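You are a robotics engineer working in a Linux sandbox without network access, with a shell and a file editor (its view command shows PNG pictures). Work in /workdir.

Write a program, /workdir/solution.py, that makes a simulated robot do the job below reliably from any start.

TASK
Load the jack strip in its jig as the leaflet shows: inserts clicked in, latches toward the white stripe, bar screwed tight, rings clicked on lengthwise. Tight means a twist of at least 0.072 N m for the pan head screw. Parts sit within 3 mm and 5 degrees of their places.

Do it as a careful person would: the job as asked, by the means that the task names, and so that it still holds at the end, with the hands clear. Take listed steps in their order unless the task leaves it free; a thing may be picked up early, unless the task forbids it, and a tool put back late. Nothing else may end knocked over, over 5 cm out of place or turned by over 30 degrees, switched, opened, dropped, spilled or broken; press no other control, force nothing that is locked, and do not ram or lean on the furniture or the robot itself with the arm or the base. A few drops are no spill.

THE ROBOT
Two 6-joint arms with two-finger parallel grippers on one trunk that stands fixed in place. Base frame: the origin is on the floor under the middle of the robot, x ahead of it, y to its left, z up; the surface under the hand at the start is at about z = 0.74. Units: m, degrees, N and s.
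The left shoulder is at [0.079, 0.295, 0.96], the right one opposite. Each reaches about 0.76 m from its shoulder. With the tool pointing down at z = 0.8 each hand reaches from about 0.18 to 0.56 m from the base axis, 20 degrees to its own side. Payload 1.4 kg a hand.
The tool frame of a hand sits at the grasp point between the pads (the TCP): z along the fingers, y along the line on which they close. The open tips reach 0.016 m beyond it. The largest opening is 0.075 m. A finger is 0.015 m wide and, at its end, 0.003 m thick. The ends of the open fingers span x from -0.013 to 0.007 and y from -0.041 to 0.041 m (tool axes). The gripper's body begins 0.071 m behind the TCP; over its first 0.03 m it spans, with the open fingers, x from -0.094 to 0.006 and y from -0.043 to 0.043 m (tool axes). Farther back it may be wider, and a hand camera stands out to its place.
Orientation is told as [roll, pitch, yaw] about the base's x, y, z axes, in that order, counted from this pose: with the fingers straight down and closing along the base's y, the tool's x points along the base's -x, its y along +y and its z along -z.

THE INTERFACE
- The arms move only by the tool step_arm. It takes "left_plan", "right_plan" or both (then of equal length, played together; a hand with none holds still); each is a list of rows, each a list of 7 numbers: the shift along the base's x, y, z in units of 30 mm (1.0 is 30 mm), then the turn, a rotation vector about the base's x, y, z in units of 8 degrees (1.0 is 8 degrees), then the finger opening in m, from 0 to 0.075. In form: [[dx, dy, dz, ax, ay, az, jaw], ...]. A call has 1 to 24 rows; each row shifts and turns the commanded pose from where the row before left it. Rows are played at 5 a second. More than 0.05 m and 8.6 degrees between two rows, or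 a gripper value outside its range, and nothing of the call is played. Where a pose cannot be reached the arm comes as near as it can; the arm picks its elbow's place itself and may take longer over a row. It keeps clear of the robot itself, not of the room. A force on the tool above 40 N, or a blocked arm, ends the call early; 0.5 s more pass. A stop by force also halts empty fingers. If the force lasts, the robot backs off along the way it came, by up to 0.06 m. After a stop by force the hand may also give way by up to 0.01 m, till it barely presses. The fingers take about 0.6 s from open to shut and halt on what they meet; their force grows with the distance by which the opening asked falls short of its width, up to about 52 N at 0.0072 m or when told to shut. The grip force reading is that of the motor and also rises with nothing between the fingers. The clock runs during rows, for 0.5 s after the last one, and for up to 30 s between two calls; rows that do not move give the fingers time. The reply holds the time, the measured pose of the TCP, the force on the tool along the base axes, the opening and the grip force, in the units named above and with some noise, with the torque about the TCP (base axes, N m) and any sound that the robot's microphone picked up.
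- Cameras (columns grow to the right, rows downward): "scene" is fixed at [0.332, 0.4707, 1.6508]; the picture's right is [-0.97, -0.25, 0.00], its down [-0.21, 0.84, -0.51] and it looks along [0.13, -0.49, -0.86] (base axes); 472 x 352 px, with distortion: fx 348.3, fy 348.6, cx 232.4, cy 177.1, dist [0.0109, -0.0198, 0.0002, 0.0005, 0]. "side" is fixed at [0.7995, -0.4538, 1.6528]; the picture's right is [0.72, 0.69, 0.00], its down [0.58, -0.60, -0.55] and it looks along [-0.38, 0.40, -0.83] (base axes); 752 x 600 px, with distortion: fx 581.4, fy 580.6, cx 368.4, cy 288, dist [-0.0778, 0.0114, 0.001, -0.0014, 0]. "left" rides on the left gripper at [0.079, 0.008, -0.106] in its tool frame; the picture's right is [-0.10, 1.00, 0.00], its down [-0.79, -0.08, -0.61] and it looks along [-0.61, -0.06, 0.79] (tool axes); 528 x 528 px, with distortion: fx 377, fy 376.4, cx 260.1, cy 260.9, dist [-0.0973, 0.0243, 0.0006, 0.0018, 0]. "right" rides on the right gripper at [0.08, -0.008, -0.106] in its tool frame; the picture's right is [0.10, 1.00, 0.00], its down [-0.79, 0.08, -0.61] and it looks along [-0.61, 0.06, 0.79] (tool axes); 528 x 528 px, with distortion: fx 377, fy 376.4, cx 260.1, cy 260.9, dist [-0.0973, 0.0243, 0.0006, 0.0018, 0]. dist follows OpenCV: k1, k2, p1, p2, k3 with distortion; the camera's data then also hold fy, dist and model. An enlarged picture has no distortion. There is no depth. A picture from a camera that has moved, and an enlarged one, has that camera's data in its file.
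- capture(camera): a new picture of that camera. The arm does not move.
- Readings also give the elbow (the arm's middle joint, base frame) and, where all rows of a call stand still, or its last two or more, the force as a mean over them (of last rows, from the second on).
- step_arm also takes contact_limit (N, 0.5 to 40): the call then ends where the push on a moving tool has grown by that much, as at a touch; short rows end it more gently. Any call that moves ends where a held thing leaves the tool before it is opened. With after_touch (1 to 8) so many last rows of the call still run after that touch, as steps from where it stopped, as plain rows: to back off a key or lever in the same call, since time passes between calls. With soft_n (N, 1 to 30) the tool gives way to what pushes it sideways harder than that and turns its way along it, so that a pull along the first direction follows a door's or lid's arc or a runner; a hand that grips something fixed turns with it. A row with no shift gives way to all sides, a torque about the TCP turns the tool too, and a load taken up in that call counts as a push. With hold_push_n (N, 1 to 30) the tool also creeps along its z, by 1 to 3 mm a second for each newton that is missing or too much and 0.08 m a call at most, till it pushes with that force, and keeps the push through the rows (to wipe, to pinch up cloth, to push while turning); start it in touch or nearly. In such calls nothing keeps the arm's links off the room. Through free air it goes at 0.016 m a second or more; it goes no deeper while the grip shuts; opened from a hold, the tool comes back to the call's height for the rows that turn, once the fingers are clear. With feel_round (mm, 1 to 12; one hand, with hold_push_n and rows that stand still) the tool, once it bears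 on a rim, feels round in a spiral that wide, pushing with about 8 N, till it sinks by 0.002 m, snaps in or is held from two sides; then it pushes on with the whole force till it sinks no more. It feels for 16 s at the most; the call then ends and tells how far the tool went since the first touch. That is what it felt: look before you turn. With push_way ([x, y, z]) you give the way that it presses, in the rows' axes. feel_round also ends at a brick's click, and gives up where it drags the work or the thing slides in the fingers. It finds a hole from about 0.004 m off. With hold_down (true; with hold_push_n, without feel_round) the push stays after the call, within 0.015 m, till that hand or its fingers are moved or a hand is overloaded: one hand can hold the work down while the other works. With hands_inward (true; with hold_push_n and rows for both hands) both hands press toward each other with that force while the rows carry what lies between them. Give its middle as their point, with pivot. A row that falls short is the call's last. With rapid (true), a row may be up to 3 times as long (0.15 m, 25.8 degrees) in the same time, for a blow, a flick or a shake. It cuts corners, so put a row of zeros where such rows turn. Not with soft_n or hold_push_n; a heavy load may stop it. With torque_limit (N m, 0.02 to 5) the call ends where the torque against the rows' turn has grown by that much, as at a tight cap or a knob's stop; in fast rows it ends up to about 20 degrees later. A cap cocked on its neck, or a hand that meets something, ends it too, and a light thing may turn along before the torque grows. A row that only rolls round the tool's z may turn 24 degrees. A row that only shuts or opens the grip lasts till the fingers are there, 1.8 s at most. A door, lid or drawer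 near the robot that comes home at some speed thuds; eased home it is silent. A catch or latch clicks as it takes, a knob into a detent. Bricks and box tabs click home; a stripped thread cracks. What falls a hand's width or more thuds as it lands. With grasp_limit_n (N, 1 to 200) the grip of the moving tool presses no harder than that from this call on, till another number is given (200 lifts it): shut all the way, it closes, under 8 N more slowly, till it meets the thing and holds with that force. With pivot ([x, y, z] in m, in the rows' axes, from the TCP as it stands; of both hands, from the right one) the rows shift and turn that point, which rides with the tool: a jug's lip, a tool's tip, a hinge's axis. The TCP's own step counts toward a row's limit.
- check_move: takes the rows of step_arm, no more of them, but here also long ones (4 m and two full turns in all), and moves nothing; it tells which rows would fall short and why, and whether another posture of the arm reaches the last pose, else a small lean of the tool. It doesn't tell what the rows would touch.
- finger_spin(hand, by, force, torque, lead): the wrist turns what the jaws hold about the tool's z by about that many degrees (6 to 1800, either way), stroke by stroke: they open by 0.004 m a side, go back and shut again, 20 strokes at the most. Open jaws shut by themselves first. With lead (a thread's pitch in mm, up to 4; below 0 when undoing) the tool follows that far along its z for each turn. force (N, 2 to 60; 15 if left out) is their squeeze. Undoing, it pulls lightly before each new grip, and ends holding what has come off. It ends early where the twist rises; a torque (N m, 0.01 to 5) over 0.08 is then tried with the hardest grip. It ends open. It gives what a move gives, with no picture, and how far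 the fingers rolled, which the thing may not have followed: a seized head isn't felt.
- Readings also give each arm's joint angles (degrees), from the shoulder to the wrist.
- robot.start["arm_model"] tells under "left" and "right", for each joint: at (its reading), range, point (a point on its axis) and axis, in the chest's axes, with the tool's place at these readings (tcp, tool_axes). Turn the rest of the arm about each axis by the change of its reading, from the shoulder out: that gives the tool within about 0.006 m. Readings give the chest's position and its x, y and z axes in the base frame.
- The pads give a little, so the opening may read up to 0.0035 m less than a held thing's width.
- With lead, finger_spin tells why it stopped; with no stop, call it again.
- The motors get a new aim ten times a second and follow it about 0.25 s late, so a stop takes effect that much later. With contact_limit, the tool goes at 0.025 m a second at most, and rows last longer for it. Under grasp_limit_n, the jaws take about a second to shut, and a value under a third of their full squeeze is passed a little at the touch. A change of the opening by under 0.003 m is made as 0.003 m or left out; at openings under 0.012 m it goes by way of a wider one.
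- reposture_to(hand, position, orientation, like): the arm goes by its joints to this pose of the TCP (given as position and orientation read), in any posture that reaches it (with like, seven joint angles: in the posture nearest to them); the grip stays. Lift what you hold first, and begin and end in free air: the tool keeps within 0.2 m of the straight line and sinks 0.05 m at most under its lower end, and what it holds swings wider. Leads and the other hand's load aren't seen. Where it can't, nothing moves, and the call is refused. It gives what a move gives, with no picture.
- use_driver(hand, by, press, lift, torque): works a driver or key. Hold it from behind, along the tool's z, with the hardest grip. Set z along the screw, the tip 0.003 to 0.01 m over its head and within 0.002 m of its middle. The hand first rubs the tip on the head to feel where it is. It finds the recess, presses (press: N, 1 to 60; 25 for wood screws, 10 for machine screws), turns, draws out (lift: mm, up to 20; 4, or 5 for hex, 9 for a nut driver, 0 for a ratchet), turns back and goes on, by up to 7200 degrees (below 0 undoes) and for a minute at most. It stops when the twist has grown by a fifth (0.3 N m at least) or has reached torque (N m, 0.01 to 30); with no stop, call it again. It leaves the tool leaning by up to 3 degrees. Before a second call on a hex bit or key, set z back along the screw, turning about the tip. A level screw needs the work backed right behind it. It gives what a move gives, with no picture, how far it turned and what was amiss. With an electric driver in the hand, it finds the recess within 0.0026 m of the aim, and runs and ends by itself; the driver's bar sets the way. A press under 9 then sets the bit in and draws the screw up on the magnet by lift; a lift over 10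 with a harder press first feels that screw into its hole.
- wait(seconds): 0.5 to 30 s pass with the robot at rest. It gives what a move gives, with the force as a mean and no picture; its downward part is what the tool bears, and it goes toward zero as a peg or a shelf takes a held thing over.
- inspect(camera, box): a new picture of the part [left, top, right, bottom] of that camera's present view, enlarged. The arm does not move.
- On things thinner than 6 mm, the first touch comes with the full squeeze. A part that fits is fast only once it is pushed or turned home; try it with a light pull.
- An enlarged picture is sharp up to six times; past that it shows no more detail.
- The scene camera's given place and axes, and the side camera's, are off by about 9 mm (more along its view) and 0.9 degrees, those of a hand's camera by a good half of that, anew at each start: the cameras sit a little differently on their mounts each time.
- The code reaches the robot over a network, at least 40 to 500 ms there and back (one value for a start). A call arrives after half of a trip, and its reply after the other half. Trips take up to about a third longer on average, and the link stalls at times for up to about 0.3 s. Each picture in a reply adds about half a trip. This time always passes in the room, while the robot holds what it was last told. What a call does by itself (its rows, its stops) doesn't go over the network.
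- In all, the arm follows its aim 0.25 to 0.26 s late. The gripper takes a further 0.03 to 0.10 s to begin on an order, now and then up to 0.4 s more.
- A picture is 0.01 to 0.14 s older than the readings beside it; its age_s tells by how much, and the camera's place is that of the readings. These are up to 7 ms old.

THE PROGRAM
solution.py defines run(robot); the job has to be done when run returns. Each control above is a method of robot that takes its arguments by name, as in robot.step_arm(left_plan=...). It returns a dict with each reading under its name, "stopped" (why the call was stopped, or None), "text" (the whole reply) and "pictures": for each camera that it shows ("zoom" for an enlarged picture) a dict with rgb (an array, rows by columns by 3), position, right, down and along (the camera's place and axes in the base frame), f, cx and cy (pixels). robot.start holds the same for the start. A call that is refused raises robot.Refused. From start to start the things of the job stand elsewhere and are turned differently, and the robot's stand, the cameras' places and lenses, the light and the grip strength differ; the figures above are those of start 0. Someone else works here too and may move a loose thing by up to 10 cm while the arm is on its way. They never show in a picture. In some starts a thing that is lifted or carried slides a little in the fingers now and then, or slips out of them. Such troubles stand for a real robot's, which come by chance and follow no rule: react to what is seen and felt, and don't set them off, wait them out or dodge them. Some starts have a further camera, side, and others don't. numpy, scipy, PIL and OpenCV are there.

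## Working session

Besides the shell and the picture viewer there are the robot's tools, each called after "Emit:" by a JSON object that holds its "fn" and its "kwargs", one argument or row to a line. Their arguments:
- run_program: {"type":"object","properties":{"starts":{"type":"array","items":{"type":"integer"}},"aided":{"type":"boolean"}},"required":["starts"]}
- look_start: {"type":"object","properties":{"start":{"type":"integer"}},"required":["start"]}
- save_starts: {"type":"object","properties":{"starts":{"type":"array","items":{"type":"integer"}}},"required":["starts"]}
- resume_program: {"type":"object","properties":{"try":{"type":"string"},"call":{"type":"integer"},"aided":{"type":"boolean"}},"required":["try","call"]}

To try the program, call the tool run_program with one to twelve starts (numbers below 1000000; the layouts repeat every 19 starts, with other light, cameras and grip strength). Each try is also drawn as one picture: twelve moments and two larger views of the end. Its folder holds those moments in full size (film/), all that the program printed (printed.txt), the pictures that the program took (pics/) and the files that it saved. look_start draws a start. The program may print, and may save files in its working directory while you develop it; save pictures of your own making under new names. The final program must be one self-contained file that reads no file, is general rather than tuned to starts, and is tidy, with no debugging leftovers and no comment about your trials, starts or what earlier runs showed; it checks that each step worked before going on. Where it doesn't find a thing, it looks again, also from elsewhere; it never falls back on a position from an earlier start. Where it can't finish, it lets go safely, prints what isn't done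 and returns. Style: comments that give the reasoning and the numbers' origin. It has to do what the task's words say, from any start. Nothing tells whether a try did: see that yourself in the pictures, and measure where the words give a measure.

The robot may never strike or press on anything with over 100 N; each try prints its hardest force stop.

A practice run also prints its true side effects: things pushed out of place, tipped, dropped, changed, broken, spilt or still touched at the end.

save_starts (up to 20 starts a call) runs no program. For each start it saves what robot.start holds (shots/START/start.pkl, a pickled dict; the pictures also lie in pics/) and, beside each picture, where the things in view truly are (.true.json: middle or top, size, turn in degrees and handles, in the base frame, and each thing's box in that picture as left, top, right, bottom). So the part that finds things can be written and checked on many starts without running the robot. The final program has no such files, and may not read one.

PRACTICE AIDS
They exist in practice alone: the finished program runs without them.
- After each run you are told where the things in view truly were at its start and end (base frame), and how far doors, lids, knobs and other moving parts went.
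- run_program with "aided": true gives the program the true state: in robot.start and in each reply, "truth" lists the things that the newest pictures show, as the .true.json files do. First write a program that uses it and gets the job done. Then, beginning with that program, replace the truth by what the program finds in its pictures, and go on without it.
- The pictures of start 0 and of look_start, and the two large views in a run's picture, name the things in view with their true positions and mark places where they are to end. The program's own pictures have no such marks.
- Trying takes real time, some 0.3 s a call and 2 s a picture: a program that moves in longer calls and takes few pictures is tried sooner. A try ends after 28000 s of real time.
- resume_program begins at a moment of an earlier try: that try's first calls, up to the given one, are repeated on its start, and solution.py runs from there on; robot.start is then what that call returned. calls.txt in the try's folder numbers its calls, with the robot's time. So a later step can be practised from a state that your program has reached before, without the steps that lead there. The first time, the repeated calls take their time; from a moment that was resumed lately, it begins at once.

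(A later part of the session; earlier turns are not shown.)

```bash
cd /workdir && cat src/85_hands*
```

```text
# ---------------------------------------------------------------------------
# Handling: picking up, lining up, setting down
# ---------------------------------------------------------------------------

PAD_GIVE = 4.2 * MM  # the opening reads up to 3.5 mm less than a held thing's width
IN_HOLE = spread((0.4, 0.4, 1), (8, 8, 1))   # how loose a screw stands in a hole


def settled(picture, thing, guess, loose, others):
    """The best of several fits that start along the line on which a picture tells the least."""
    way = guess[:3, 1] if thing.kind == "bar" else unit(guess[:3, 3] - picture.eye)
    return max((Fit(picture, thing.shape, shift(*step * MM * way) @ guess, loose, others, (12, 6, 3))
                for step in (-4, -2, 0, 2, 4)), key=lambda fit: fit.score)


def leaning(picture, thing, guess, degrees, loose, others):
    """The best fit of a thing that may lean any way by some degrees and be 4 mm off."""
    steps = np.radians(np.linspace(-degrees, degrees, 5))
    guesses = [guess @ pose(turn([about_x, about_y, 0])) for about_x in steps for about_y in steps]
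    return best_fit(picture, thing.shape, guesses, picture.span(guess[:3, 3], 4 * MM), loose, others, tries=5)


def between_pads(picture, thing, tool, hold, others):
    """The likeliest fit of a thing that was last known to be held so."""
    guess, axes, round_ = tool @ hold, np.kron(np.eye(2), tool[:3, :3]), thing.kind == "screw"
    loose = axes @ np.diag(spread((2, 0.7, 2), 6 if round_ else (2, 4, 2)) ** 2) @ axes.T
    slid = slide(picture, thing.shape, guess, picture.span(guess[:3, 3], 8 * MM), others)[0]
    fits = [settled(picture, thing, start, loose, others) for start in (guess, slid)]
    if max(fit.score for fit in fits) < 0.55 and thing.kind != "bar":
        fits.append(leaning(picture, thing, guess, 14, loose, others))
    # Flat faces seldom swivel, and a false swivel of 14 degrees can gain 0.1 by hiding faint edges.
    per_radian = 0.1 if round_ else 0.5
    return max(fits, key=lambda fit: fit.score - per_radian * np.linalg.norm(gap(fit.frame, guess)[3:]))


class Hands(Bench):
    # --- close looks

    def close_up(self, arm, thing, extra):
        if thing is self.held:
            self.check_grip(self.busy)
            thing.frame = self.busy.tool @ self.hold
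        picture = arm.look(thing.middle, thing.shape.size + extra)
        if arm is self.watcher:
            picture.blinds.append((make_hand(self.busy.opening), self.busy.tool))
        return picture

    def tie(self, arm, thing, extra=0.06):
        """Ties the arm to the strip by a picture of what is round a thing. Returns that picture."""
        picture, shape = self.close_up(arm, thing, extra), self.strip.shape
        # The strip's play in its jig looks like a roll of a degree or more, so the calibration's roll is kept.
        others, loose = self.others(self.strip), spread(3, (0.3, 0.02, 0.3))
        fit = Fit(picture, shape, np.eye(4), loose, others, (24, 10, 4))
        if fit.score < CLEAR:
            wider = best_fit(picture, shape, [np.eye(4)], picture.span(thing.middle, 8 * MM), loose, others)
            fit = max(fit, wider, key=lambda fit: fit.score)
        # The long edges match anywhere along the strip, so the short ones get their chance further on.
        fit = max([fit] + [Fit(picture, shape, np.eye(4), loose, others, start=fit.frame @ shift(y=along * MM))
                           for along in (-7, -3, 3, 7)],
                  key=lambda fit: fit.score - 3 * abs(fit.frame[1, 3]))
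        noted('tie', picture, 'strip', fit.frame, fit.score, others, moved=str(gap(fit.frame @ thing.frame, thing.frame)[:3] * 1e3))  #DEV
        if fit.score > FAINT:
            arm.anchor(fit.frame)
            picture.camera = inverse(fit.frame) @ picture.camera
            picture.blinds = [(shape, inverse(fit.frame) @ frame) for shape, frame in picture.blinds]
            numbered(arm, DEV['pics'][picture.number]['data'], picture)  #DEV
        return picture

    def spot_holder(self, arm, holder):
        """Measures a holder and what stands in it as one: together they tell their distance much better."""
        group = [thing for thing in self.things if holder in (thing, thing.base)]
        whole = copy.copy(holder)
        whole.shape = Shape([Piece(carry(inverse(holder.frame) @ frame, piece.points) / MM, PAINTS[piece.paint])
                             for shape, frame in group for piece in shape.pieces])
        picture, others = self.close_up(arm, holder, 0.01), self.others(*group)
        guesses = [shift(*step * MM * unit(holder.middle - picture.eye)) @ holder.frame for step in range(-12, 13, 6)]
        fit = best_fit(picture, whole.shape, guesses, picture.span(holder.middle, 12 * MM), at_rest(6, 3), others)
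        fit = settled(picture, whole, fit.frame, at_rest(4, 3), others)
        noted('holder', picture, holder.kind, fit.frame, fit.score, others, moved=str(gap(fit.frame, holder.frame) * U))  #DEV
        if convincing(fit, holder):
            change = fit.frame @ inverse(holder.frame)
            for thing in group:
                thing.frame = change @ thing.frame

    def spot(self, arm, thing):
        """Measures anew a thing that should be near where it is known to be. Tells whether it is."""
        others = self.others(thing)
        if thing.base not in (None, self.strip):
            self.spot_holder(arm, thing.base)
        picture = self.tie(arm, thing) if thing.base is self.strip else None
        if picture is None or thing.kind == "screw":
            picture = self.close_up(arm, thing, 0.01 if thing.base else min(2 * thing.shape.size, 0.06))
        if thing.kind == "bar":
            fit = settled(picture, thing, thing.frame, spread((3, 3, 1), (1, 1, 1)), others)
        elif thing.kind == "screw" and thing.base:
            fit = leaning(picture, thing, thing.frame, 12, IN_HOLE, others)
        elif thing.base:
            fit = Fit(picture, thing.shape, thing.frame, spread(0.7, 2), others, (16, 8, 4))
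        else:
            loose = at_rest(4, 10, thing.askew)
            fit = best_fit(picture, thing.shape, [thing.frame], picture.span(thing.middle, 15 * MM), loose, others)
            fit = settled(picture, thing, fit.frame, loose, others)
        noted('spot', picture, thing.kind, fit.frame, fit.score, self.others(thing), moved=str(gap(fit.frame, thing.frame) * U))  #DEV
        if convincing(fit, thing):
            thing.frame = fit.frame
            self.check_latch(picture, thing)
        return convincing(fit, thing)

    def spot_bar(self, arm, bar):
        """Only a view of both ends tells where the bar's middle is."""
        self.vantage(arm, bar.middle, 0.26, (heading(bar.frame) + 90) % 180 - 90)
        picture = self.close_up(arm, bar, 0.06)
        guesses = [bar.frame @ shift(y=along * MM) for along in (-20, -10, 0, 10, 20)]
        fit = best_fit(picture, bar.shape, guesses, 20, at_rest(4, 3), self.others(bar), tries=5)
        noted('bar', picture, 'bar', fit.frame, fit.score, self.others(bar), moved=str(gap(fit.frame, bar.frame) * U))  #DEV
        if convincing(fit, bar):
            bar.frame = fit.frame

    def see_held(self, arm, picture=None):
        """Measures how the thing sits in the fingers: it may have slid or swivelled between the pads."""
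        thing, others = self.held, self.others(self.held)
        if picture is None or thing.kind == "screw":
            picture = self.close_up(arm, thing, 0.02)
        tool = picture.camera @ inverse(arm.mount)
        fit = between_pads(picture, thing, tool, self.hold, others)
        noted('held', picture, thing.kind, fit.frame, fit.score, others, moved=str(gap(inverse(tool) @ fit.frame, self.hold) * U), at=str((inverse(tool) @ fit.frame)[:3, 3] * 1e3))  #DEV
        # The grip shows that it is there, so a faint fit will do if it lies where it was expected.
        if convincing(fit, thing) or np.linalg.norm(gap(fit.frame, tool @ self.hold)[:3]) < 10 * MM * fit.score:
            hold = inverse(tool) @ fit.frame
            if thing.kind == "screw":   # a turn about its own axis means nothing
                hold = hold @ spin(Z, np.degrees(gap(self.hold, hold)[3:] @ hold[:3, 2]))
            self.hold = hold

    def side_view(self, thing):
        """A hand's own camera looks along the bar and the rings, and so tells their place along the strip
        only to 3 mm. This is their fit in a picture by the other hand, which sees them from the side."""
        picture = self.tie(self.watch(thing.middle), thing, max(0.2 - thing.shape.size, 0.02))
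        axes = np.kron(np.eye(2), spin(Z, yaw_of(self.busy.tool))[:3, :3])
        loose = axes @ np.diag(spread((3, 0.15, 2), (2, 1, 0.2)) ** 2) @ axes.T
        fit = max((Fit(picture, thing.shape, thing.frame, loose, self.others(thing), (12, 6, 3),
                       shift(y=along * MM) @ thing.frame) for along in (-6, -3, 0, 3, 6)), key=lambda fit: fit.score)
        noted('side', picture, thing.kind, fit.frame, fit.score, self.others(thing), moved=str(gap(fit.frame, thing.frame) * U))  #DEV
        return fit

    # --- picking up

    def read_latch(self, arm, insert):
        """The latch shows best from the insert's sides."""
        for side in (0, 180):
            self.vantage(arm, insert.middle, 0.17, (heading(insert.frame) + side + 270) % 360 - 180)
            self.spot(arm, insert)

    def hover(self, thing, route):
        """Brings the best hand over a thing and measures it from there. Returns the arm, the grip and its width."""
        for attempt in range(4):   # a close look may change the best grip
            cost, arm, tool, width = route.taking(thing.frame)
            log('take', thing.kind, cost, arm.side, width * 1e3, Rotation.from_matrix(tool[:3, :3] @ FINGERS_DOWN).as_euler('xyz', degrees=True).round())  #DEV
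            if np.isinf(cost):
                raise Trouble("no hand can get a grip on it")
            grip = inverse(thing.frame) @ tool
            if thing.kind == "bar":
                self.spot_bar(arm, thing)
                tool = thing.frame @ grip
            self.travel(arm, shift(z=HOVER) @ tool, jaw=width + 2 * ROOMY)
            if not self.spot(arm, thing):
                self.lose(thing, "it is no longer where it was seen")
            if thing.kind in INSERT_TOPS and thing.sure < 1.5 and not attempt:   # a clear look gives 3 to 5
                self.read_latch(arm, thing)
            elif np.linalg.norm(gap(thing.frame @ grip, tool)[3:]) < 0.3 and arm.reaches([thing.frame @ grip], 0):
                return arm, grip, width
        raise Trouble("it can't be made out well enough")

    def pick(self, thing, route):
        """Takes a thing and lifts it."""
        arm, grip, width = self.hover(thing, route)
        tool = thing.frame @ grip
        arm.move(shift(z=10 * MM) @ tool, pace=10)
        arm.correct(tool, pace=5)
        arm.settle(tool, (1.5, 0.8, 1.0) if thing.base else (2.0, 2.0, 1.5))
        if thing.kind == "screw" and thing.base:
            tool = self.centre_on_head(arm, thing, tool)
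        log('at grip', gap(arm.tool, tool) * U)  #DEV
        if np.linalg.norm(gap(arm.tool, tool)[:3]) > 5 * MM:
            raise Trouble("something is in the fingers' way")
        self.pinch(arm, width)
        log('gripped', gap(arm.tool, tool) * U)  #DEV
        if not width - PAD_GIVE < arm.opening < width + 2 * MM:
            raise Trouble("the grip missed it")
        thing.base = None
        self.held, self.width = thing, width
        self.hold = self.squeezed(inverse(arm.tool) @ thing.frame, inverse(grip))
        arm.move(shift(z=HOVER) @ tool, pace=6)
        self.see_held(arm)

    def centre_on_head(self, arm, screw, tool):
        """Jaws that shut 1 mm off its middle tip a screw by 7 degrees, and the joints' play is more than that."""
        for _ in range(3):
            picture = self.close_up(arm, screw, 0.01)
            fit = leaning(picture, screw, screw.frame, 12, IN_HOLE, self.others(screw))
            noted('head', picture, 'screw', fit.frame, fit.score, self.others(screw), at=str(carry(inverse(arm.tool) @ fit.frame, HEAD_MIDDLE) * 1e3), goal=str(carry(inverse(tool) @ fit.frame, HEAD_MIDDLE) * 1e3))  #DEV
            if convincing(fit, screw):
                tool = tool @ shift(y=carry(inverse(tool) @ fit.frame, HEAD_MIDDLE)[1])
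            if abs(carry(inverse(tool), arm.tool[:3, 3])[1]) < 0.4 * MM:
                break
            arm.settle(tool, (1.5, 0.4, 1.0))
        return tool

    def check_grip(self, arm):
        if self.held and arm.opening < self.width - PAD_GIVE:
            self.held.frame = arm.tool @ self.hold
            self.lose(self.held, "it slipped out of the fingers")

    def lose(self, thing, why):
        self.things.remove(thing)
        self.held, self.lost = None, thing
        raise Trouble(why)

    @staticmethod
    def pinch(arm, width):
        """Shuts the jaws on a width; on a small round thing more gently, by aiming only 5 mm inside it."""
        arm.grip(width - 5 * MM if width < 10 * MM else 0, rest=3)

    @staticmethod
    def squeezed(hold, planned):
        """The pads centre a thing and turn it flat between them; the rest of its offset stays."""
        return stepped(planned, gap(hold, planned) * (1, 0, 1, 0, 1, 0))

    # --- putting down

    def miss(self, arm, goal, in_view=False):
        """How far the held thing is from a frame over the strip. Where it is in view, its hold is measured anew."""
        picture = self.tie(arm, self.held)
        if in_view:
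            self.see_held(arm, picture)
        if self.held.kind in ("bar", "ring"):
            self.held.frame = arm.tool @ self.hold
            fit = self.side_view(self.held)
            if fit.score > FAINT:
                arm.anchor(shift(*gap(self.held.frame, fit.frame)[:3]))
                self.hold = inverse(arm.tool) @ fit.frame
        log('miss', gap(arm.tool @ self.hold, goal) * U)  #DEV
        return gap(arm.tool @ self.hold, goal)

    def line_up(self, arm, goal, within, in_view):
        """Brings the held thing to a frame over the strip."""
        for _ in range(6):
            if (abs(self.miss(arm, goal, in_view)) < within).all():
                break
            arm.correct(goal @ inverse(self.hold), pace=8)

    def offer(self, arm, target, depth):
        """Holds the thing just over a place on the strip that it enters depth deep."""
        points = np.vstack([hand_cloud(arm, arm.opening), carry(self.hold, self.held.shape.cloud(3 * MM))])
        # The first look is from where even an error of 7 mm would touch nothing.
        high = max(6 * MM - self.ground().room([target @ inverse(self.hold)], points, [7])[0, 0], depth + 10 * MM)
        degrees = {"screw": 2.5, "bar": (0.6, 1.5, 0.4)}.get(self.held.kind, 0.8)
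        arm.clicked = False
        self.travel(arm, shift(z=high) @ target @ inverse(self.hold))
        self.line_up(arm, shift(z=high) @ target, spread((1.2, 1.2, 3), degrees), True)
        arm.rise(depth + 4 * MM - high, pace=5)
        self.line_up(arm, shift(z=depth + 4 * MM) @ target, spread((0.8, 0.8, 2), degrees), self.held.kind not in INSERT_TOPS)

    def land(self, arm, target, depth):
        """Lowers the held thing onto its hole; aiming 5 mm below the rim presses with about 7 N. Returns the miss."""
        for _ in range(3):
            arm.rise(depth - 5 * MM - gap(arm.tool @ self.hold, target)[2], pace=2)
            miss = self.miss(arm, target)
            log('over', miss * U)  #DEV
            if miss[2] < depth + 0.8 * MM or arm.clicked:
                return miss
            if miss[2] > depth + 5 * MM:
                break
            # It can't rest above the rim. So the pictures erred where they tell the least: along the line of sight.
            frame = arm.tool @ self.hold
            sight = frame[:3, 3] - carry(arm.tool, arm.mount[:3, 3])
            self.hold = inverse(arm.tool) @ shift(*sight * (depth - miss[2]) / sight[2]) @ frame
            arm.rise(miss[2] - depth + 9 * MM, pace=3)
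            self.line_up(arm, shift(z=depth + 4 * MM) @ target, spread((0.8, 0.8, 2), 2.5), False)
        raise Trouble("it landed on something")

    def lower(self, arm, target, depth, entered):
        """Lowers the held thing, and works it toward its hole till the miss passes a test. Tells whether it did."""
        miss, nudges = self.land(arm, target, depth), 0
        for _ in range(7):
            if arm.clicked or entered(miss) or nudges == 3:
                break
            aim = stepped(arm.aim, -miss * (1, 1, 0, 0, 0, 1))
            # Beyond its hole's chamfer, friction holds a thing better than the soft arm can drag it: it has to hop.
            if not nudges and abs(miss[:2]).max() > (1.5 if self.held.kind == "bar" else 0.9) * MM:
                log('HOP')  #DEV
                up = shift(z=gap(arm.tool, arm.aim)[2] + 7 * MM)
                arm.play(arm.postures([up @ arm.aim, up @ aim, aim])[0], pace=2.5)
            else:
                arm.move(shift(z=-1.5 * MM) @ aim, pace=1)
                nudges += 1
            miss = self.miss(arm, target)
            log('over', miss * U)  #DEV
        return arm.clicked or entered(miss)

    def set_down(self, arm, target):
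        tool = target @ inverse(self.hold)
        self.travel(arm, shift(z=15 * MM) @ tool)
        arm.correct(shift(z=5 * MM) @ tool, pace=10)
        arm.correct(shift(z=-4 * MM) @ tool, pace=3)   # the soft arm presses with about 1.4 N for each millimetre
        self.let_go(arm, ROOMY)

    def let_go(self, arm, spare):
        """Opens the jaws and lifts them clear."""
        if self.held:
            self.held.frame = arm.tool @ self.hold
        self.held = None
        tool = arm.tool
        arm.grip(arm.opening + MM + 2 * spare, rest=2)
        self.back_off(arm, tool)

    @staticmethod
    def back_off(arm, tool):
        arm.correct(shift(z=4 * MM) @ tool, pace=4)
        arm.correct(shift(z=HOVER) @ tool, pace=8)
        arm.reset_aim()
```

```bash
cd /workdir && cat src/50_arm* && cat dev/l.sh && ls runs | tail -8
```

```text
# ---------------------------------------------------------------------------
# The arms. The world's frame is the strip's: each arm learns from pictures of
# the strip where it stands and how far its readings are off.
# ---------------------------------------------------------------------------

TABLE = -28 * MM                # the jig holds the plate this far above the table
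TABLE_IN_BASE = 0.74            # from the robot's description
JOINTS = [0, 1, 3, 4, 5, 6]     # the third of the seven angles belongs to no joint
ROW_UNITS = spread(30, 8)
LAG = spread((9, 9, 13), 2)     # a tool that trails its aim by more is held up by something


class Trouble(Exception):
    """A step did not work."""


def squared(frame):
    """A frame whose axes were given with few digits, made square again."""
    return pose(turn(turn_vector(frame[:3, :3])), frame[:3, 3])


def camera_frame(data):
    return squared(pose(np.array([data["right"], data["down"], data["along"]]).T, data["position"]))


class Chain:
    """An arm's joints as the robot describes them. Works on stacks of postures and frames."""

    def __init__(self, start, side):
        model = start["arm_model"][side]
        chest = pose(np.array(start["chest axes"]).T, start["chest position"])
        self.zero = np.radians(model["at"])[JOINTS]
        self.limits = np.radians(model["range"])[JOINTS].T
        self.limits[0, 2] = np.radians(29)   # with a straighter elbow the arm shakes by a centimetre
        self.tool = squared(chest @ pose(np.array(model["tool_axes"]).T, model["tcp"]))
        self.points = carry(chest, model["point"])[JOINTS]
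        self.axes = unit(np.array(model["axis"])[JOINTS] @ chest[:3, :3].T)
        self.twists = np.zeros((6, 4, 4))
        self.twists[:, :3, :3] = np.cross(np.eye(3), self.axes[:, None])
        self.twists[:, :3, 3] = np.cross(self.points, self.axes)

    def forward(self, angles):
        """The tool's frames and their Jacobians."""
        frames, axes, points = np.tile(np.eye(4), (len(angles), 1, 1)), [], []
        for twist, axis, point, angle in zip(self.twists, self.axes, self.points, (angles - self.zero).T):
            axes.append(frames[:, :3, :3] @ axis)
            points.append(frames[:, :3, :3] @ point + frames[:, :3, 3])
            angle = angle[:, None, None]
            frames = frames @ (np.eye(4) + np.sin(angle) * twist + (1 - np.cos(angle)) * (twist @ twist))
        frames = frames @ self.tool
        columns = np.concatenate([np.cross(axes, frames[:, :3, 3] - np.array(points)), axes], -1)
        return frames, np.moveaxis(columns, 0, -1)

    def solve(self, goals, limits):
        """The postures within limits that come nearest to the goals, and whether they reach them."""
        angles = np.tile(np.radians([0.0, 30, 80, 60, 90, 0]), (len(goals), 1))   # hand down, elbow up
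        scale = np.array([1, 1, 1, 0.2, 0.2, 0.2])   # a radian counts as the hand's length
        open_ = np.arange(len(goals))
        for _ in range(24):
            if not len(open_):
                break
            now = angles[open_]
            frames, jacobians = self.forward(now)
            misses = (gap(goals[open_], frames) * scale)[..., None]
            slopes = np.swapaxes(jacobians, 1, 2) * scale
            # Damping that grows with the miss keeps the search calm where a goal is out of reach.
            damping = (1e-5 + 0.05 * (misses ** 2).sum(1, keepdims=True)) * np.eye(6)
            for _ in range(2):   # the second time without the joints that would pass their limits
                steps = np.linalg.solve(slopes @ np.swapaxes(slopes, 1, 2) + damping, slopes @ misses)[..., 0]
                slopes *= np.where(steps > 0, now < limits[1], now > limits[0])[..., None]
            steps *= np.minimum(1, 0.5 / (np.abs(steps).max(1, keepdims=True) + 1e-12))
            angles[open_] = np.clip(now + steps, *limits)
            open_ = open_[np.linalg.norm(misses, axis=(1, 2)) > 0.03 * MM]
        return angles, ~np.isin(np.arange(len(goals)), open_)


class Arm:
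    # What is unknown about an arm, with the spread that each part was seen to have: the
    # strip's pose in the base frame, the zeros of the joints, and the camera's seat on the hand.
    DOUBTS = np.r_[spread((1000, 1000, 10), (0.4, 0.4, 1000)),
                   np.radians([0.5, 0.5, 0.5, 4, 2, 3]), spread(5, 0.4)]

    def __init__(self, robot, side):
        self.robot, self.side = robot, side
        self.outward = 1 if side == "left" else -1
        self.chain = Chain(robot.start, side)
        self._note(robot.start)
        self.command, self.jaw = self.reading, WIDE_OPEN
        self.clicked = False
        self.lens = robot.start["pictures"][side]
        self.given_mount = inverse(self.reading) @ camera_frame(self.lens)
        self.sightings, self.finger_sighting = [], None
        self.expected = np.r_[0, 0, TABLE_IN_BASE - TABLE, np.zeros(15)]
        self._assume(self.expected)

    # --- where the hand truly is

    def _assume(self, errors):
        self.errors = errors
        self.stand = inverse(stepped(pose(turn(errors[5] * Z)), np.r_[errors[:5], 0]))
        self.offsets = errors[6:12]
        self.mount = stepped(self.given_mount, errors[12:])

    def _angles(self, read_frame):
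        return self.chain.solve(read_frame[None], self.chain.limits + [[-0.3], [0.3]])[0][0]   # soft joints overshoot

    def placed(self, angles):
        """The true tool frames for postures as the motors read them."""
        return self.stand @ self.chain.forward(angles + self.offsets)[0]

    def postures(self, frames):
        """Motor angles for true tool frames, and the degrees left to the nearest limit (below 0: no way)."""
        angles, reached = self.chain.solve(inverse(self.stand) @ np.array(frames), self.chain.limits + self.offsets)
        angles = angles - self.offsets
        slack = np.minimum(angles - self.chain.limits[0], self.chain.limits[1] - angles).min(1)
        return angles, np.where(reached, np.degrees(slack), -90)

    def reaches(self, frames, slack):
        return (self.postures(frames)[1] > slack).all()

    @property
    def tool(self):
        return self.placed(self._angles(self.reading)[None])[0]

    @property
    def aim(self):
        """Where the tool would be if the soft joints followed their command exactly."""
        return self.placed(self._angles(self.command)[None])[0]

    def anchor(self, error=None):
        """Takes out an error that a picture has shown at this posture; with none, goes back to the calibration."""
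        if error is None:
            self._assume(self.errors)
        else:
            self.stand = inverse(error) @ self.stand

    def learn_fingers(self, picture, fit):
        self.finger_sighting = inverse(picture.camera) @ fit.frame
        self._calibrate()

    def learn_strip(self, picture, fit):
        # Play in the joints leaves about 0.7 mm and 0.13 degrees that no calibration explains.
        covariance = np.linalg.inv(fit.weight + np.eye(6)) + np.diag(spread(0.7, 0.13) ** 2)
        self.sightings.append((self._angles(self.reading), inverse(picture.camera) @ fit.frame,
                               np.linalg.inv(np.linalg.cholesky(covariance))))
        if len(self.sightings) == 1:
            strip = inverse(self.stand) @ fit.frame
            self.errors = np.r_[strip[:3, 3], 0, 0, np.arctan2(strip[1, 0], strip[0, 0]), self.errors[6:]]
        self._calibrate()

    def _calibrate(self):
        def misses(errors):
            self._assume(errors)
            parts = [(errors - self.expected) / self.DOUBTS]
            if self.finger_sighting is not None:   # the fingers are fitted to about 0.3 mm
                parts.append((self.mount @ self.finger_sighting)[:3, 3] / (0.3 * MM))
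            if self.sightings:
                angles, strips, scales = map(np.array, zip(*self.sightings))
                parts.append(scales @ gap(self.placed(angles) @ self.mount @ strips, np.eye(4))[..., None])
            return np.concatenate([part.ravel() for part in parts])

        self._assume(least_squares(misses, self.errors, loss="soft_l1", f_scale=2, max_nfev=40).x)
        log('calib', self.side, len(self.sightings), self.errors[:6] * U, np.degrees(self.offsets), self.errors[12:] * U, 'worst', np.abs(misses(self.errors)).max().round(1))  #DEV

    # --- moving

    def _note(self, reply):
        rotation = Rotation.from_euler("xyz", reply[f"{self.side}_orientation"], degrees=True).as_matrix()
        self.reading = pose(rotation @ FINGERS_DOWN, reply[f"{self.side}_position"])
        self.opening = reply[f"{self.side}_opening"]
        self.force = np.array(reply[f"{self.side}_contact_force"])
        self.reply = reply

    def play(self, angles, jaw=None, pace=40, rest=0, **options):
        """Moves through postures, at most pace mm a row. Tells whether it got to the end."""
        self.jaw = self.jaw if jaw is None else float(np.clip(jaw, 0, WIDE_OPEN))
        rows, angles = [], np.clip(angles, *self.chain.limits)
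        # A stretched arm swings its elbow far for a short step, and then shakes: a degree counts as 5 mm.
        swings = np.degrees(abs(np.diff(angles, axis=0, prepend=[self._angles(self.command)]))[:, :3].max(1))
        for frame, swing in zip(self.chain.forward(angles)[0], swings):
            step = gap(frame, self.command)
            length = max(np.linalg.norm(step[:3]) / MM, 5 * swing)
            count = int(max(length / pace, np.linalg.norm(step[3:] / ROW_UNITS[3:]))) + 1
            rows += [[*(step / count / ROW_UNITS).tolist(), self.jaw]] * count
            self.command = frame
        rows += [[0.0] * 6 + [self.jaw]] * rest
        for first in range(0, len(rows), 24):
            self._note(self.robot.step_arm(**{f"{self.side}_plan": rows[first:first + 24]}, **options))
            self.clicked |= "snap" in self.reply["text"]
            trace(self, len(rows), options)  #DEV
            if self.reply["stopped"] or "out of reach" in self.reply["text"]:
                self.command = self.reading   # a call that ends early leaves the command where the tool is
                return False
        return True

    def move(self, frame, **options):
        """Aims the tool at a true frame, along a straight line."""
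        return self.play(self.postures([frame])[0], **options)

    def correct(self, frame, **options):
        """Changes the aim by what the tool lacks to a frame. Joints that stick and slip overshoot
        small steps by about as much again, so the first 2 mm and 0.6 degrees count half."""
        miss = gap(frame, self.tool)
        aim = stepped(self.aim, miss - np.clip(miss, -spread(2, 0.6), spread(2, 0.6)) / 2)
        return self.move(stepped(frame, np.clip(gap(aim, frame), -LAG, LAG)), **options)

    def settle(self, frame, within, tries=6):
        """Corrects till the tool is within so many millimetres of a frame, along its own axes."""
        for _ in range(tries):
            if (abs(carry(inverse(frame), self.tool[:3, 3])) < np.multiply(within, MM)).all():
                break
            self.correct(frame, pace=5)

    def rise(self, height, **options):
        return self.move(shift(z=height) @ self.aim, **options)

    def feel_in(self, force):
        """Feels round for a hole below and pushes home. The robot then leaves its command where the
        tool has got to, or, if it found nothing, 5 mm lower."""
        unfinished = self.move(self.aim, rest=10, hold_push_n=force, push_way=[0, 0, -1], feel_round=3)
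        self.command = shift(z=-5 * MM * unfinished) @ self.reading

    def reset_aim(self):
        """Rows only add to the robot's command; this sets it. For use in free air."""
        position, orientation, like = (self.reply[f"{self.side}_{name}"]
                                       for name in ("position", "orientation", "joint angles"))
        self._note(self.reply)
        with contextlib.suppress(self.robot.Refused):   # at the very end of its reach the old command has to do
            reply = self.robot.reposture_to(hand=self.side, position=position, orientation=orientation, like=like)
            self.command = self.reading
            self._note(reply)
            trace(self, 0, 'reset')  #DEV

    def grip(self, jaw, **options):
        return self.move(self.aim, jaw=jaw, **options)

    # --- looking

    def look(self, point=None, width=None, past_fingers=True):
        """A picture about width metres wide at a point, or of the whole view."""
        box = [0, 0, *(np.array(self.lens["rgb"].shape[1::-1]) - 1)]
        if point is not None:
            seen = carry(inverse(self.tool @ self.mount), point)
            flat = seen[:2] / seen[2]
            flat *= 1 + self.lens["dist"][0] * min(flat @ flat, 1)
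            half = np.clip(width / seen[2] * self.lens["f"], box[2] / 6, box[2]) / 2   # sharp up to six times
            middle = np.clip(flat * self.lens["f"] + (self.lens["cx"], self.lens["cy"]), half, np.array(box[2:]) - half)
            box = [*(middle - half), *(middle + half)]
        data = self.robot.inspect(camera=self.side, box=[int(round(edge)) for edge in box])["pictures"]["zoom"]
        self.reading = camera_frame(data) @ inverse(self.given_mount)   # the arm may have crept since
        tool = self.tool
        blinds = [(make_hand(self.opening), tool)] if past_fingers else []
        return numbered(self, data, Picture(data, tool @ self.mount, blinds))  #DEV
        return Picture(data, tool @ self.mount, blinds)


#!/bin/bash
# l.sh run from to [grep]
awk -v a=$2 -v b=$3 '{c=substr($2,2)+0} c>=a&&c<=b' /workdir/runs/$1/log.txt | grep -E "${4:-.}" | sed -E "s/'stopped in.*//; s/np.float64//g; s/ +/ /g; s/^ ?[0-9.]+ //" | cut -c1-${W:-220}
019_start45
019_start46
020_start35
020_start37
020_start39
020_start40
020_start42
020_start44
```

```bash
cd /workdir/dev; for s in 35 37 39 40 42 44; do echo == $s; W=150 ./l.sh 020_start$s 0 99999 'STEP|TROUBLE|RELEASED|PRESS|HOP|snap'; done
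```

```text
== 35
c79 STEP the green insert in port 5 0
c104 PRESS
c114 mv r 4 [ 0.8 8.7 38.6] lag [-0.1 -0.5 12. 0. -0.3 0. ] F [-1.8 0.3 16.4] T [-0.07, -0.01, -0.04] jaw 0.00 36.10 ['heard: snap']
c118 STEP the white insert in port 8 0
c154 PRESS
c163 mv l 4 [ -0.8 -48.4 41.4] lag [ 0.3 -0.2 8.5 0.2 -0.4 0. ] F [ 3.7 -4.3 10.4] T [0.15, 0.07, 0.05] jaw 0.00 36.30 ['heard: snap']
c167 STEP the bar 0
c222 RELEASED bar [-0.02 -1.52 0.53 0.25 0.21 0. ]
c222 STEP the left ring 0
c259 PRESS
c279 RELEASED ring [ 0.38 0.35 0.61 -0.51 0.09 -0.24]
c279 STEP the right ring 0
c315 PRESS
c325 mv r 4 [ -0.1 -47. 87.1] lag [-0.1 0.3 11.9 0.5 -0.3 -0. ] F [ 1.7 1.1 17.2] T [-0.1, -0.04, 0.07] jaw 0.00 39.10 ['heard: snap']
== 37
c81 STEP the green insert in port 5 0
c115 PRESS
c125 mv r 4 [ 0.1 8.8 38.1] lag [-0.7 -1. 16.4 -0.1 -0.2 0.1] F [-3.8 -1.1 21.3] T [-0.06, -0.07, -0.08] jaw 0.00 41.00 ['heard: snap']
c129 STEP the white insert in port 8 0
c159 HOP
c169 PRESS
c193 RELEASED white [ 0.34 -0.19 0.92 0.02 0.06 -0.49]
c193 TROUBLE it did not click
c193 STEP the white insert in port 8 1
c279 PRESS
c288 mv r 4 [ 1.2 -48.3 40.2] lag [-0.6 0.2 13.4 0.1 -0.3 0. ] F [ 0.6 0.9 19. ] T [-0.07, -0.09, -0.04] jaw 0.00 40.70 ['heard: snap', 'stops so far:
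c292 STEP the bar 0
c350 RELEASED bar [-0. -0.44 -0.06 0.27 0.48 0.05]
c350 STEP the left ring 0
c392 PRESS
c412 RELEASED ring [ 0.11 0.57 0.63 -0.59 -0.44 0.49]
c412 STEP the right ring 0
c455 HOP
c471 TROUBLE it missed its hole
c471 STEP the right ring 1
c504 PRESS
c512 mv r 4 [ -2.2 -46.8 87.3] lag [-1.4 0.2 12.1 0.2 -0.1 0.1] F [ 2.3 -1.2 17. ] T [-0.04, -0.2, 0.06] jaw 0.00 45.20 ['heard: snap', 'stops so far:
== 39
c80 STEP the green insert in port 5 0
c119 PRESS
c140 RELEASED green [ 0.1 0.05 0.92 -0.09 1.54 -0.44]
c140 TROUBLE it did not click
c140 STEP the green insert in port 5 1
c219 PRESS
c229 mv r 4 [ 0.2 8.9 37.2] lag [-1. -0.6 16.2 0.1 -0.2 0.1] F [-0.9 -0.1 21.1] T [-0.05, 0.19, -0.02] jaw 0.00 39.60 ['heard: snap', 'stops so far: 1
c233 STEP the white insert in port 8 0
c267 HOP
c277 mv l 11 [ -5.7 -47.4 18.6] lag [ 3.9 1.1 -11. -0.1 -1. -0.5] F [-6.2 3.5 2.8] T [0.19, 0.08, 0.02] jaw 15.40 51.30 {'hold_push_n': 28, 'push_way'
c282 STEP the bar 0
c338 RELEASED bar [-0.01 -1.18 0.43 0.29 -0.04 -0.01]
c338 STEP the left ring 0
c383 PRESS
c406 RELEASED ring [-0.24 1.55 1.69 -0.66 -0.08 -0.11]
c406 TROUBLE it did not click
c406 STEP the left ring 1
c497 PRESS
c510 mv l 4 [-4.2 48.8 83.5] lag [-2.5 0.2 19.5 -1.1 0.3 0.5] F [-3.4 3.6 25.9] T [-0.09, -0.25, -0.07] jaw 0.00 37.80 ['heard: snap', 'stops so far: 
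c514 STEP the right ring 0
c566 PRESS
c578 mv r 4 [ -1. -46.3 86.7] lag [-1. -0.6 12.6 -0. -0.2 -0.4] F [ 1.9 1.2 18.2] T [-0.12, 0.12, 0.0] jaw 0.00 38.40 ['heard: snap', 'stops so far: 1
== 40
c81 STEP the green insert in port 5 0
c110 PRESS
c125 mv r 4 [-0.6 8.4 35.8] lag [-0.4 -0.9 18.2 -0.1 -0.5 0.2] F [-2.1 -0.6 25.2] T [-0.12, 0.14, -0.04] jaw 0.00 34.40 ['heard: snap']
c129 STEP the white insert in port 8 0
c153 PRESS
c162 mv l 4 [ -1.4 -47.4 38.1] lag [-1.6 0.8 13.1 0.2 -0.1 0. ] F [-7.8 5.4 17.8] T [0.14, 0.21, 0.04] jaw 0.00 34.40 ['heard: snap']
c166 STEP the bar 0
c205 RELEASED bar [-0.02 -1.39 0.33 0.23 -0.07 0.06]
c205 STEP the left ring 0
c233 HOP
c236 HOP
c239 HOP
c242 HOP
c245 HOP
c248 HOP
c251 HOP
c256 mv r 11 [-2.7 45.1 77.5] lag [ -4.5 3.5 -12.2 0.6 0.1 0. ] F [7.1 3. 6.4] T [-0.23, 0.07, 0.05] jaw 11.10 50.10 {'hold_push_n': 28, 'push_way': [
c261 STEP the right ring 0
c297 HOP
c300 HOP
c303 HOP
c306 HOP
c318 PRESS
c328 mv r 4 [ -0.3 -46.5 85.1] lag [-0.1 -0.1 16.4 0.6 -0.5 -0.1] F [-6.2 -3.9 21.7] T [-0.15, -0.07, 0.08] jaw 0.00 36.60 ['heard: snap']
== 42
c85 STEP the green insert in port 5 0
c114 HOP
c116 HOP
c118 HOP
c128 PRESS
c138 mv r 4 [-0.8 10.2 38. ] lag [-1.1 0.9 16.4 -0.2 -0.2 0.1] F [-6.7 -3.8 20.1] T [0.1, -0.04, -0.05] jaw 0.00 34.20 ['heard: snap']
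c142 STEP the white insert in port 8 0
c189 HOP
c191 HOP
c199 PRESS
c206 mv r 4 [ -0.8 -46. 42.3] lag [-0.3 -0. 9.1 0.1 -0.4 0.1] F [ 4.1 1.8 12.8] T [0.0, -0.03, 0.1] jaw 0.00 39.00 ['heard: snap']
c210 STEP the bar 0
c264 RELEASED bar [-0. -0.49 0.48 0.23 -0.33 0.01]
c264 STEP the left ring 0
c296 HOP
c299 HOP
c314 PRESS
c325 mv r 4 [ 0.1 47. 84.9] lag [ 0.5 2.1 17.2 2. 0.1 0. ] F [-0.5 -5.2 19.7] T [0.01, -0.1, 0.0] jaw 0.00 37.20 ['heard: snap']
c329 STEP the right ring 0
c378 HOP
c381 HOP
c384 HOP
c387 HOP
c403 TROUBLE it missed its hole
c403 STEP the right ring 1
c434 HOP
c450 TROUBLE it missed its hole
c450 STEP the right ring 2
c474 HOP
c483 PRESS
c492 mv r 4 [ -0.7 -47.7 87.3] lag [-0.5 -0.8 12. 0.5 -0.3 -0. ] F [-1.1 -1.8 16.7] T [0.03, -0.08, 0.02] jaw 0.00 38.30 ['heard: snap']
== 44
c82 STEP the green insert in port 5 0
c108 PRESS
c119 mv r 4 [ 0.7 9.1 37.2] lag [-0.4 0.2 16.4 0.1 -0.3 0.1] F [-6.1 -3.4 20.8] T [0.08, -0.11, -0.05] jaw 0.00 40.60 ['heard: snap']
c123 STEP the white insert in port 8 0
c170 PRESS
c178 mv l 4 [ -1. -48.2 41.1] lag [-0.7 0.1 7.5 0.3 -0.1 0.1] F [-7.8 4.9 8.9] T [0.03, -0.01, 0.02] jaw 0.00 40.50 ['heard: snap']
c182 STEP the bar 0
c223 RELEASED bar [ 0.02 -0.24 1.76 0.41 0.73 0.02]
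c223 TROUBLE an end is not down in its pocket
c223 STEP the bar 1
c277 TROUBLE it is no longer where it was seen
c277 STEP the bar 2
c339 TROUBLE it missed its pockets
c339 STEP the bar 3
c369 RELEASED bar [-0.02 -1.56 0.9 0.42 -0.28 0.03]
c369 STEP the left ring 0
c409 PRESS
c429 RELEASED ring [ 0.46 0.59 0.43 -0.22 -0.4 -0.06]
c429 STEP the right ring 0
c478 PRESS
c488 mv r 4 [ -1.8 -49.3 84.1] lag [-2. -0. 18.6 1.1 0.3 -0.5] F [-2.8 -4.2 25.4] T [0.03, -0.25, 0.07] jaw 0.00 44.20 ['heard: snap']
```

```bash
cd /workdir/dev && W=190 ./l.sh 020_start35 240 280; ls ../runs/020_start35; cat ../src/05_dev.py
```

```text
c240 fit tie p140 strip [ 0.6 1.8 0.6 0.2 0. -0. ] 0.62 [0.6 1.61 0.76]
c240 fit held p141 ring [ -0.7 44.9 51.6 -0.6 -0.9 -89.6] 0.77 [ 0.25 -0.05 -0.4 0.29 0.3 -0.16] [16.66 0.44 34.26]
c241 TRUE orange cable ring [0.505, 0.046, 0.837] 90.00 0
c241 fit tie p142 strip [-0.3 0.6 0.5 0.1 0. 0.1] 0.60 [-0.38 0.48 0.63]
c241 fit side p143 ring [ -0.7 46.7 51.7 -0.6 -0.5 -89.6] 0.72 [0.01 1.72 0.09 0.25 0.25 0.01]
c241 miss [-0.71 -1.95 -4.58 -0.68 0.03 0.39]
c242 TRUE orange cable ring [0.506, 0.048, 0.841] 90.00 1
c242 mv r 1 [ 0.2 42.6 94.3] lag [ 0.9 -0.7 -1.8 -0.4 -0.4 0.3] F [-1.1 -1. -0.9] T [-0.03, -0.04, 0.01] jaw 11.00 51.90 
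c243 fit tie p144 strip [ 0.3 1.1 -0.5 0. 0. -0. ] 0.62 [ 0.29 1.13 -0.53]
c243 fit held p145 ring [ 0.6 47.2 56.6 0.1 -0.8 -89.6] 0.76 [-0.1 -0.01 0.17 0.24 0.2 -0.14] [16.56 0.43 34.42]
c244 fit tie p146 strip [ 0. 0.2 -0.1 0. 0. 0. ] 0.60 [-0.01 0.16 -0.1 ]
c244 fit side p147 ring [ 0.6 49. 56.7 0.1 -0.5 -89.6] 0.70 [0. 1.77 0.09 0.15 0.18 0.01]
c244 miss [ 0.6 0.4 0.37 -0.29 -0.37 0.4 ]
c245 TRUE orange cable ring [0.506, 0.048, 0.837] 90.00 1
c245 mv r 2 [-0.7 43.3 90.9] lag [ 0.4 -0.7 0.2 -0.4 -0.3 0.2] F [4.3 1.8 0.6] T [-0.07, 0.0, 0.0] jaw 11.00 52.00 
c246 fit tie p148 strip [-0.2 2.2 -0.2 0. 0. -0. ] 0.60 [-0.15 2.24 -0.17]
c246 fit held p149 ring [ 0.2 48.3 52.3 0.9 0. -89.6] 0.76 [-0.79 0.03 1.15 0.24 -0.95 -0.09] [15.77 0.46 35.58]
c247 fit tie p150 strip [0. 0.1 0. 0. 0. 0. ] 0.60 [0.03 0.08 0.02]
c247 fit side p151 ring [ 0.2 48.7 52.3 0.6 0.2 -89.6] 0.73 [ 0.01 0.43 0.05 -0.16 0.3 0.02]
c247 miss [ 0.19 0.11 2.02 0.45 -0.25 0.41]
c248 mv r 1 [-0.3 41.8 90.2] lag [ 0.6 -0.5 0.3 -0.1 -0.3 0.2] F [2. 1.3 1.2] T [-0.05, 0.03, 0.04] jaw 11.00 51.60 
c249 fit tie p152 strip [-0.3 0.2 -0.2 0. 0. -0. ] 0.60 [-0.23 0.21 -0.25]
c249 fit held p153 ring [ 0.4 48.7 51.8 0.8 0.2 -90.1] 0.75 [ 0.03 -0.01 -0.06 0.28 -0.11 -0.07] [15.81 0.45 35.52]
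c250 fit tie p154 strip [-0. 0.1 0.1 -0. 0. 0. ] 0.60 [-0.01 0.08 0.06]
c250 fit side p155 ring [ 0.4 49.2 51.7 0.6 0.2 -90. ] 0.72 [ 0.01 0.46 -0.07 -0.1 0.15 0.02]
c250 miss [ 0.43 0.57 1.43 0.54 -0.26 -0.03]
c251 TRUE cable support bar [0.506, -0.001, 0.81] -90.00 0
c251 TRUE orange cable ring [0.505, 0.049, 0.827] 90.00 1
c251 mv r 6 [-0.6 42.5 80.8] lag [ 0.1 -0. 1.1 0.2 -0.3 0.2] F [-3.5 -2.5 1.2] T [0.0, -0.04, 0.02] jaw 11.00 52.00 
c252 TRUE cable support bar [0.506, -0.001, 0.809] -90.00 0
c252 TRUE orange cable ring [0.506, 0.049, 0.827] 90.00 1
c252 fit tie p156 strip [ 0.4 0.4 -0.3 -0. 0. -0.1] 0.60 [ 0.52 0.36 -0.35]
c253 fit tie p158 strip [ 0. -0. -0. -0. 0. 0.] 0.60 [ 0.02 -0.04 -0.03]
c253 fit side p159 ring [ -0.1 50.4 42.7 0.7 0.6 -89.8] 0.70 [ 0.01 0.63 0.17 -0.12 0.24 0.02]
c253 miss [-0.05 1.85 3.36 0.8 -0.06 0.16]
c253 over [-0.05 1.85 3.36 0.8 -0.06 0.16]
c254 TRUE orange cable ring [0.506, 0.049, 0.826] 90.00 1
c254 mv r 4 [-1.3 43.7 79.4] lag [-0. 0.8 4.2 0.4 -0.3 0.1] F [6.7 2.2 5.7] T [-0.11, -0.03, 0.02] jaw 11.00 51.90 
c255 TRUE orange cable ring [0.506, 0.049, 0.828] 90.00 1
c255 mv r 1 [-1.2 44.1 82.2] lag [ 0. 1.3 2. 0.4 -0.2 0.1] F [-8.2 -4.3 -0.5] T [0.04, -0.05, 0.03] jaw 11.00 52.20 
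c256 TRUE orange cable ring [0.506, 0.049, 0.826] 90.00 0
c256 mv r 3 [-0.9 43.8 82.6] lag [ 0.3 1. 2.4 0.4 -0.3 0.1] F [0.1 0. 0.5] T [0.0, -0.03, 0.0] jaw 18.00 0.00 
c257 mv r 1 [-0.4 43.9 84.2] lag [ 0.9 0.9 1.4 0.3 -0.2 0. ] F [-11.2 -6.2 -1.6] T [0.01, -0.04, 0.02] jaw 18.00 0.10 
c258 mv r 3 [ -1.7 43.6 103.2] lag [-0. 0.5 -1.6 0.1 0.2 0.1] F [-1.1 -1.4 -2.1] T [0.05, -0.08, 0.01] jaw 18.00 0.10 
c259 mv r 0 [ -1.6 43.7 103.2] lag [0.1 0.1 0. 0. 0. 0. ] F [2.6 1.1 1.2] T [0.03, 0.0, 0.01] jaw 18.00 0.00 reset 
c259 PRESS
c260 mv r 1 [ -1.6 43.7 102.2] lag [-0.6 -0.5 1.6 0. -0. -0. ] F [1.3 0.1 2.2] T [0.02, 0.08, -0.02] jaw 18.00 0.10 
c261 mv r 4 [ -1.6 43.3 101.6] lag [-0.6 -0.9 1. 0. 0.1 -0. ] F [-5.6 -3.8 -0.6] T [0.0, 0.02, -0.01] jaw 0.00 40.20 
c262 fit tie p160 strip [-0.5 0.7 0.5 -0. 0. 0. ] 0.61 [-0.53 0.68 0.46]
c263 mv r 1 [-0.5 45. 97.3] lag [-0.3 -0.5 1.2 0. 0. 0.1] F [-4.5 -2.9 1.3] T [0.01, 0.06, 0.03] jaw 0.00 40.60 
c264 mv r 1 [-0.7 44.8 96.3] lag [-0.7 -0.6 1.1 0. 0.1 0.2] F [-5.6 -3.1 -0.3] T [0.0, 0.01, -0.01] jaw 0.00 39.70 
c265 TRUE orange cable ring [0.506, 0.05, 0.826] 90.00 0
c265 mv r 4 [ 0.3 44.7 91.5] lag [ 0.4 -0.7 2.3 0. -0. 0.1] F [-2.9 -1.2 0.2] T [-0.03, 0.03, 0.02] jaw 0.00 40.30 
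c266 TRUE orange cable ring [0.506, 0.05, 0.826] 90.00 1
c266 mv r 4 [ 0.2 46.3 89.1] lag [ 0.2 0.8 4.9 0.7 -0.1 0.3] F [5.6 2.6 7.4] T [-0.07, -0.04, 0.02] jaw 0.00 40.30 
c267 TRUE orange cable ring [0.506, 0.051, 0.826] 90.00 4
c267 mv r 4 [-0.2 47.7 88.5] lag [-0.1 2.2 9.3 1.2 -0.1 0.3] F [ 4.5 1. 10.3] T [-0.09, -0.02, 0.02] jaw 0.00 39.80 
c268 mv r 4 [-0.3 47.9 87.1] lag [-0.2 2.4 13. 1.6 -0. 0.2] F [ 3. -1.2 15.7] T [-0.14, 0.04, 0.0] jaw 0.00 39.90 
c269 TRUE orange cable ring [0.506, 0.051, 0.826] 90.00 5
c269 mv r 4 [ 0.2 48.9 85.8] lag [ 0.4 3.3 16.7 2.1 0.1 0.4] F [-3.4 -5.7 17. ] T [-0.05, -0.01, 0.04] jaw 0.00 40.50 
c270 mv r 4 [-0.2 48.9 85. ] lag [ 0. 3.3 20.9 2.6 0.1 0.3] F [-0.5 -5.9 22.3] T [-0.04, -0.01, 0.05] jaw 0.00 39.50 
c271 TRUE orange cable ring [0.506, 0.052, 0.826] 90.00 5
c271 mv r 4 [-0.3 49.1 83.5] lag [-0. 3.5 24.5 3.1 0.4 0.3] F [-3.9 -8.6 25.7] T [-0.08, -0.02, 0.05] jaw 0.00 40.40 
c272 mv r 4 [-1. 49.1 79.1] lag [-0.8 3.5 25.1 3. 0.9 0.1] F [ -4.1 -10.1 26.7] T [-0.1, -0.15, 0.08] jaw 0.00 40.10 
c273 mv r 4 [-2.5 48.3 75.6] lag [-2.2 2.6 26.6 3.1 1.2 0.1] F [-3.3 -9.1 29.2] T [-0.08, -0.11, 0.05] jaw 0.00 40.40 
c274 TRUE cable support bar [0.506, 0.001, 0.81] -90.00 0
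c274 mv r 4 [-2.7 48.4 74.8] lag [-2.4 2.7 30.8 3.6 1.5 0.1] F [ -2.7 -11.9 35.2] T [-0.07, -0.13, 0.08] jaw 0.00 40.20 
c275 mv r 6 [-0.1 46.3 90. ] lag [-0. 0.8 0.8 0.7 0.3 -0.1] F [-11. -6.1 -0.6] T [0.06, 0.02, -0.01] jaw 0.00 40.40 
c276 mv r 2 [ 0.9 46.1 93. ] lag [ 1. 1.4 1.2 0.2 0.1 -0. ] F [-9.3 -5.2 -1.4] T [0.06, -0.05, -0.02] jaw 0.00 40.70 
c277 mv r 3 [ -0.3 44.5 111.5] lag [ 0.2 0.5 -0.8 0. 0.3 0.1] F [-6.1 -3.4 -2.8] T [0.05, -0.05, 0.0] jaw 0.00 39.90 
c278 mv r 0 [ -0.3 44.5 111.7] lag [ 0. 0. 0.2 -0. 0. -0.1] F [-0.8 0.1 -0.3] T [0.0, 0.0, -0.04] jaw 0.00 39.20 reset 
c279 fit tie p162 strip [-0.1 0. 0.2 -0.1 0. -0. ] 0.63 [-0.08 0.08 0.1 ]
c279 fit spot p163 ring [ 0.4 49. 39.9 -0.5 -0.3 -90.2] 0.61 [ 0.38 0.35 0.61 -0.51 0.09 -0.24]
c279 RELEASED ring [ 0.38 0.35 0.61 -0.51 0.09 -0.24]
c279 STEP the right ring 0
c279 take ring 1.55 right 12.00 [ -0. -21. -1.]
c279 travel left height 175.14
c280 mv l 23 [-283.5 443. 175.6] lag [ 0.3 0.2 0.4 -0. 0. -0.2] F [2.4 2.1 0.9] T [0.0, -0.02, 0.01] jaw 75.00 0.10 
c280 travel right height 39.30
calls.txt
dev.pkl
film
film.png
ground.png
log.txt
pics
printed.txt
solution.py
import pickle, time  #DEV
np.set_printoptions(suppress=True, linewidth=250, precision=2)  #DEV
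U = np.array([1e3, 1e3, 1e3, 57.3, 57.3, 57.3])  #DEV
DEV = dict(lines=[], pics=[], fits=[], calls=[], clock=0.0, echo=False, n=0)  #DEV
def log(*a):  #DEV
    line = '%6.1f c%d ' % (DEV['clock'], len(DEV['calls'])) + ' '.join('%.2f' % x if isinstance(x, float) else str(x) for x in a)  #DEV
    DEV['lines'].append(line)  #DEV
    if DEV['echo']: print(line)  #DEV
def trace(arm, rows, options):  #DEV
    r = arm.reply  #DEV
    extra = [l for l in r['text'].split('\n') if not l.startswith(('left_', 'right_', 'chest', 'clock', 'left joints', 'right joints'))]  #DEV
    log('  mv', arm.side[0], rows, (arm.tool[:3, 3] * 1e3).round(1), 'lag', (gap(arm.reading, arm.command) * U).round(1), 'F', arm.force, 'T', r[arm.side + '_ft_torque'], 'jaw', arm.opening * 1e3, r[arm.side + '_grasp_force'], options or '', r['stopped'] or '', extra or '')  #DEV
def numbered(arm, data, picture):  #DEV
    picture.number = len(DEV['pics'])  #DEV
    DEV['pics'].append(dict(call=len(DEV['calls']), side=arm.side, data={k: v for k, v in data.items() if k != 'rgb'}, camera=picture.camera, tool=arm.tool, opening=arm.opening))  #DEV
    return picture  #DEV
def noted(tag, picture, kind, frame, score, others=(), **more):  #DEV
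    DEV['fits'].append(dict(tag=tag, pic=picture.number, kind=kind, frame=frame, score=score, others=[(t.kind, t.frame) for t in others], **more))  #DEV
    log('  fit', tag, 'p%d' % picture.number, kind, (gap(frame, np.eye(4)) * U).round(1), float(score), *[v for k, v in more.items() if isinstance(v, (float, str))])  #DEV
class Recorder:  #DEV
    def __init__(s, robot): s.robot, s.start, s.Refused = robot, robot.start, robot.Refused  #DEV
    def __getattr__(s, name):  #DEV
        def call(**k):  #DEV
            r = getattr(s.robot, name)(**k)  #DEV
            DEV['clock'] = r.get('clock') or DEV['clock']  #DEV
            DEV['calls'].append((name, k, dict(r, pictures={c: {a: b for a, b in p.items() if a != 'rgb'} for c, p in r.get('pictures', {}).items()})))  #DEV
            for t in r.get('truth') or []:  #DEV
                now = (t.get('centre'), t.get('yaw'), t.get('tilt'))  #DEV
                if (t['name'], str(now)) not in DEV.setdefault('told', set()): DEV['told'].add((t['name'], str(now))); log('  TRUE', t['name'], *now)  #DEV
            return r  #DEV
        return call  #DEV
    def save(s):  #DEV
        open('log.txt', 'w').write('\n'.join(DEV['lines']) + '\n')  #DEV
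        pickle.dump(dict(DEV, start=s.start), open('dev.pkl', 'wb'))  #DEV
```

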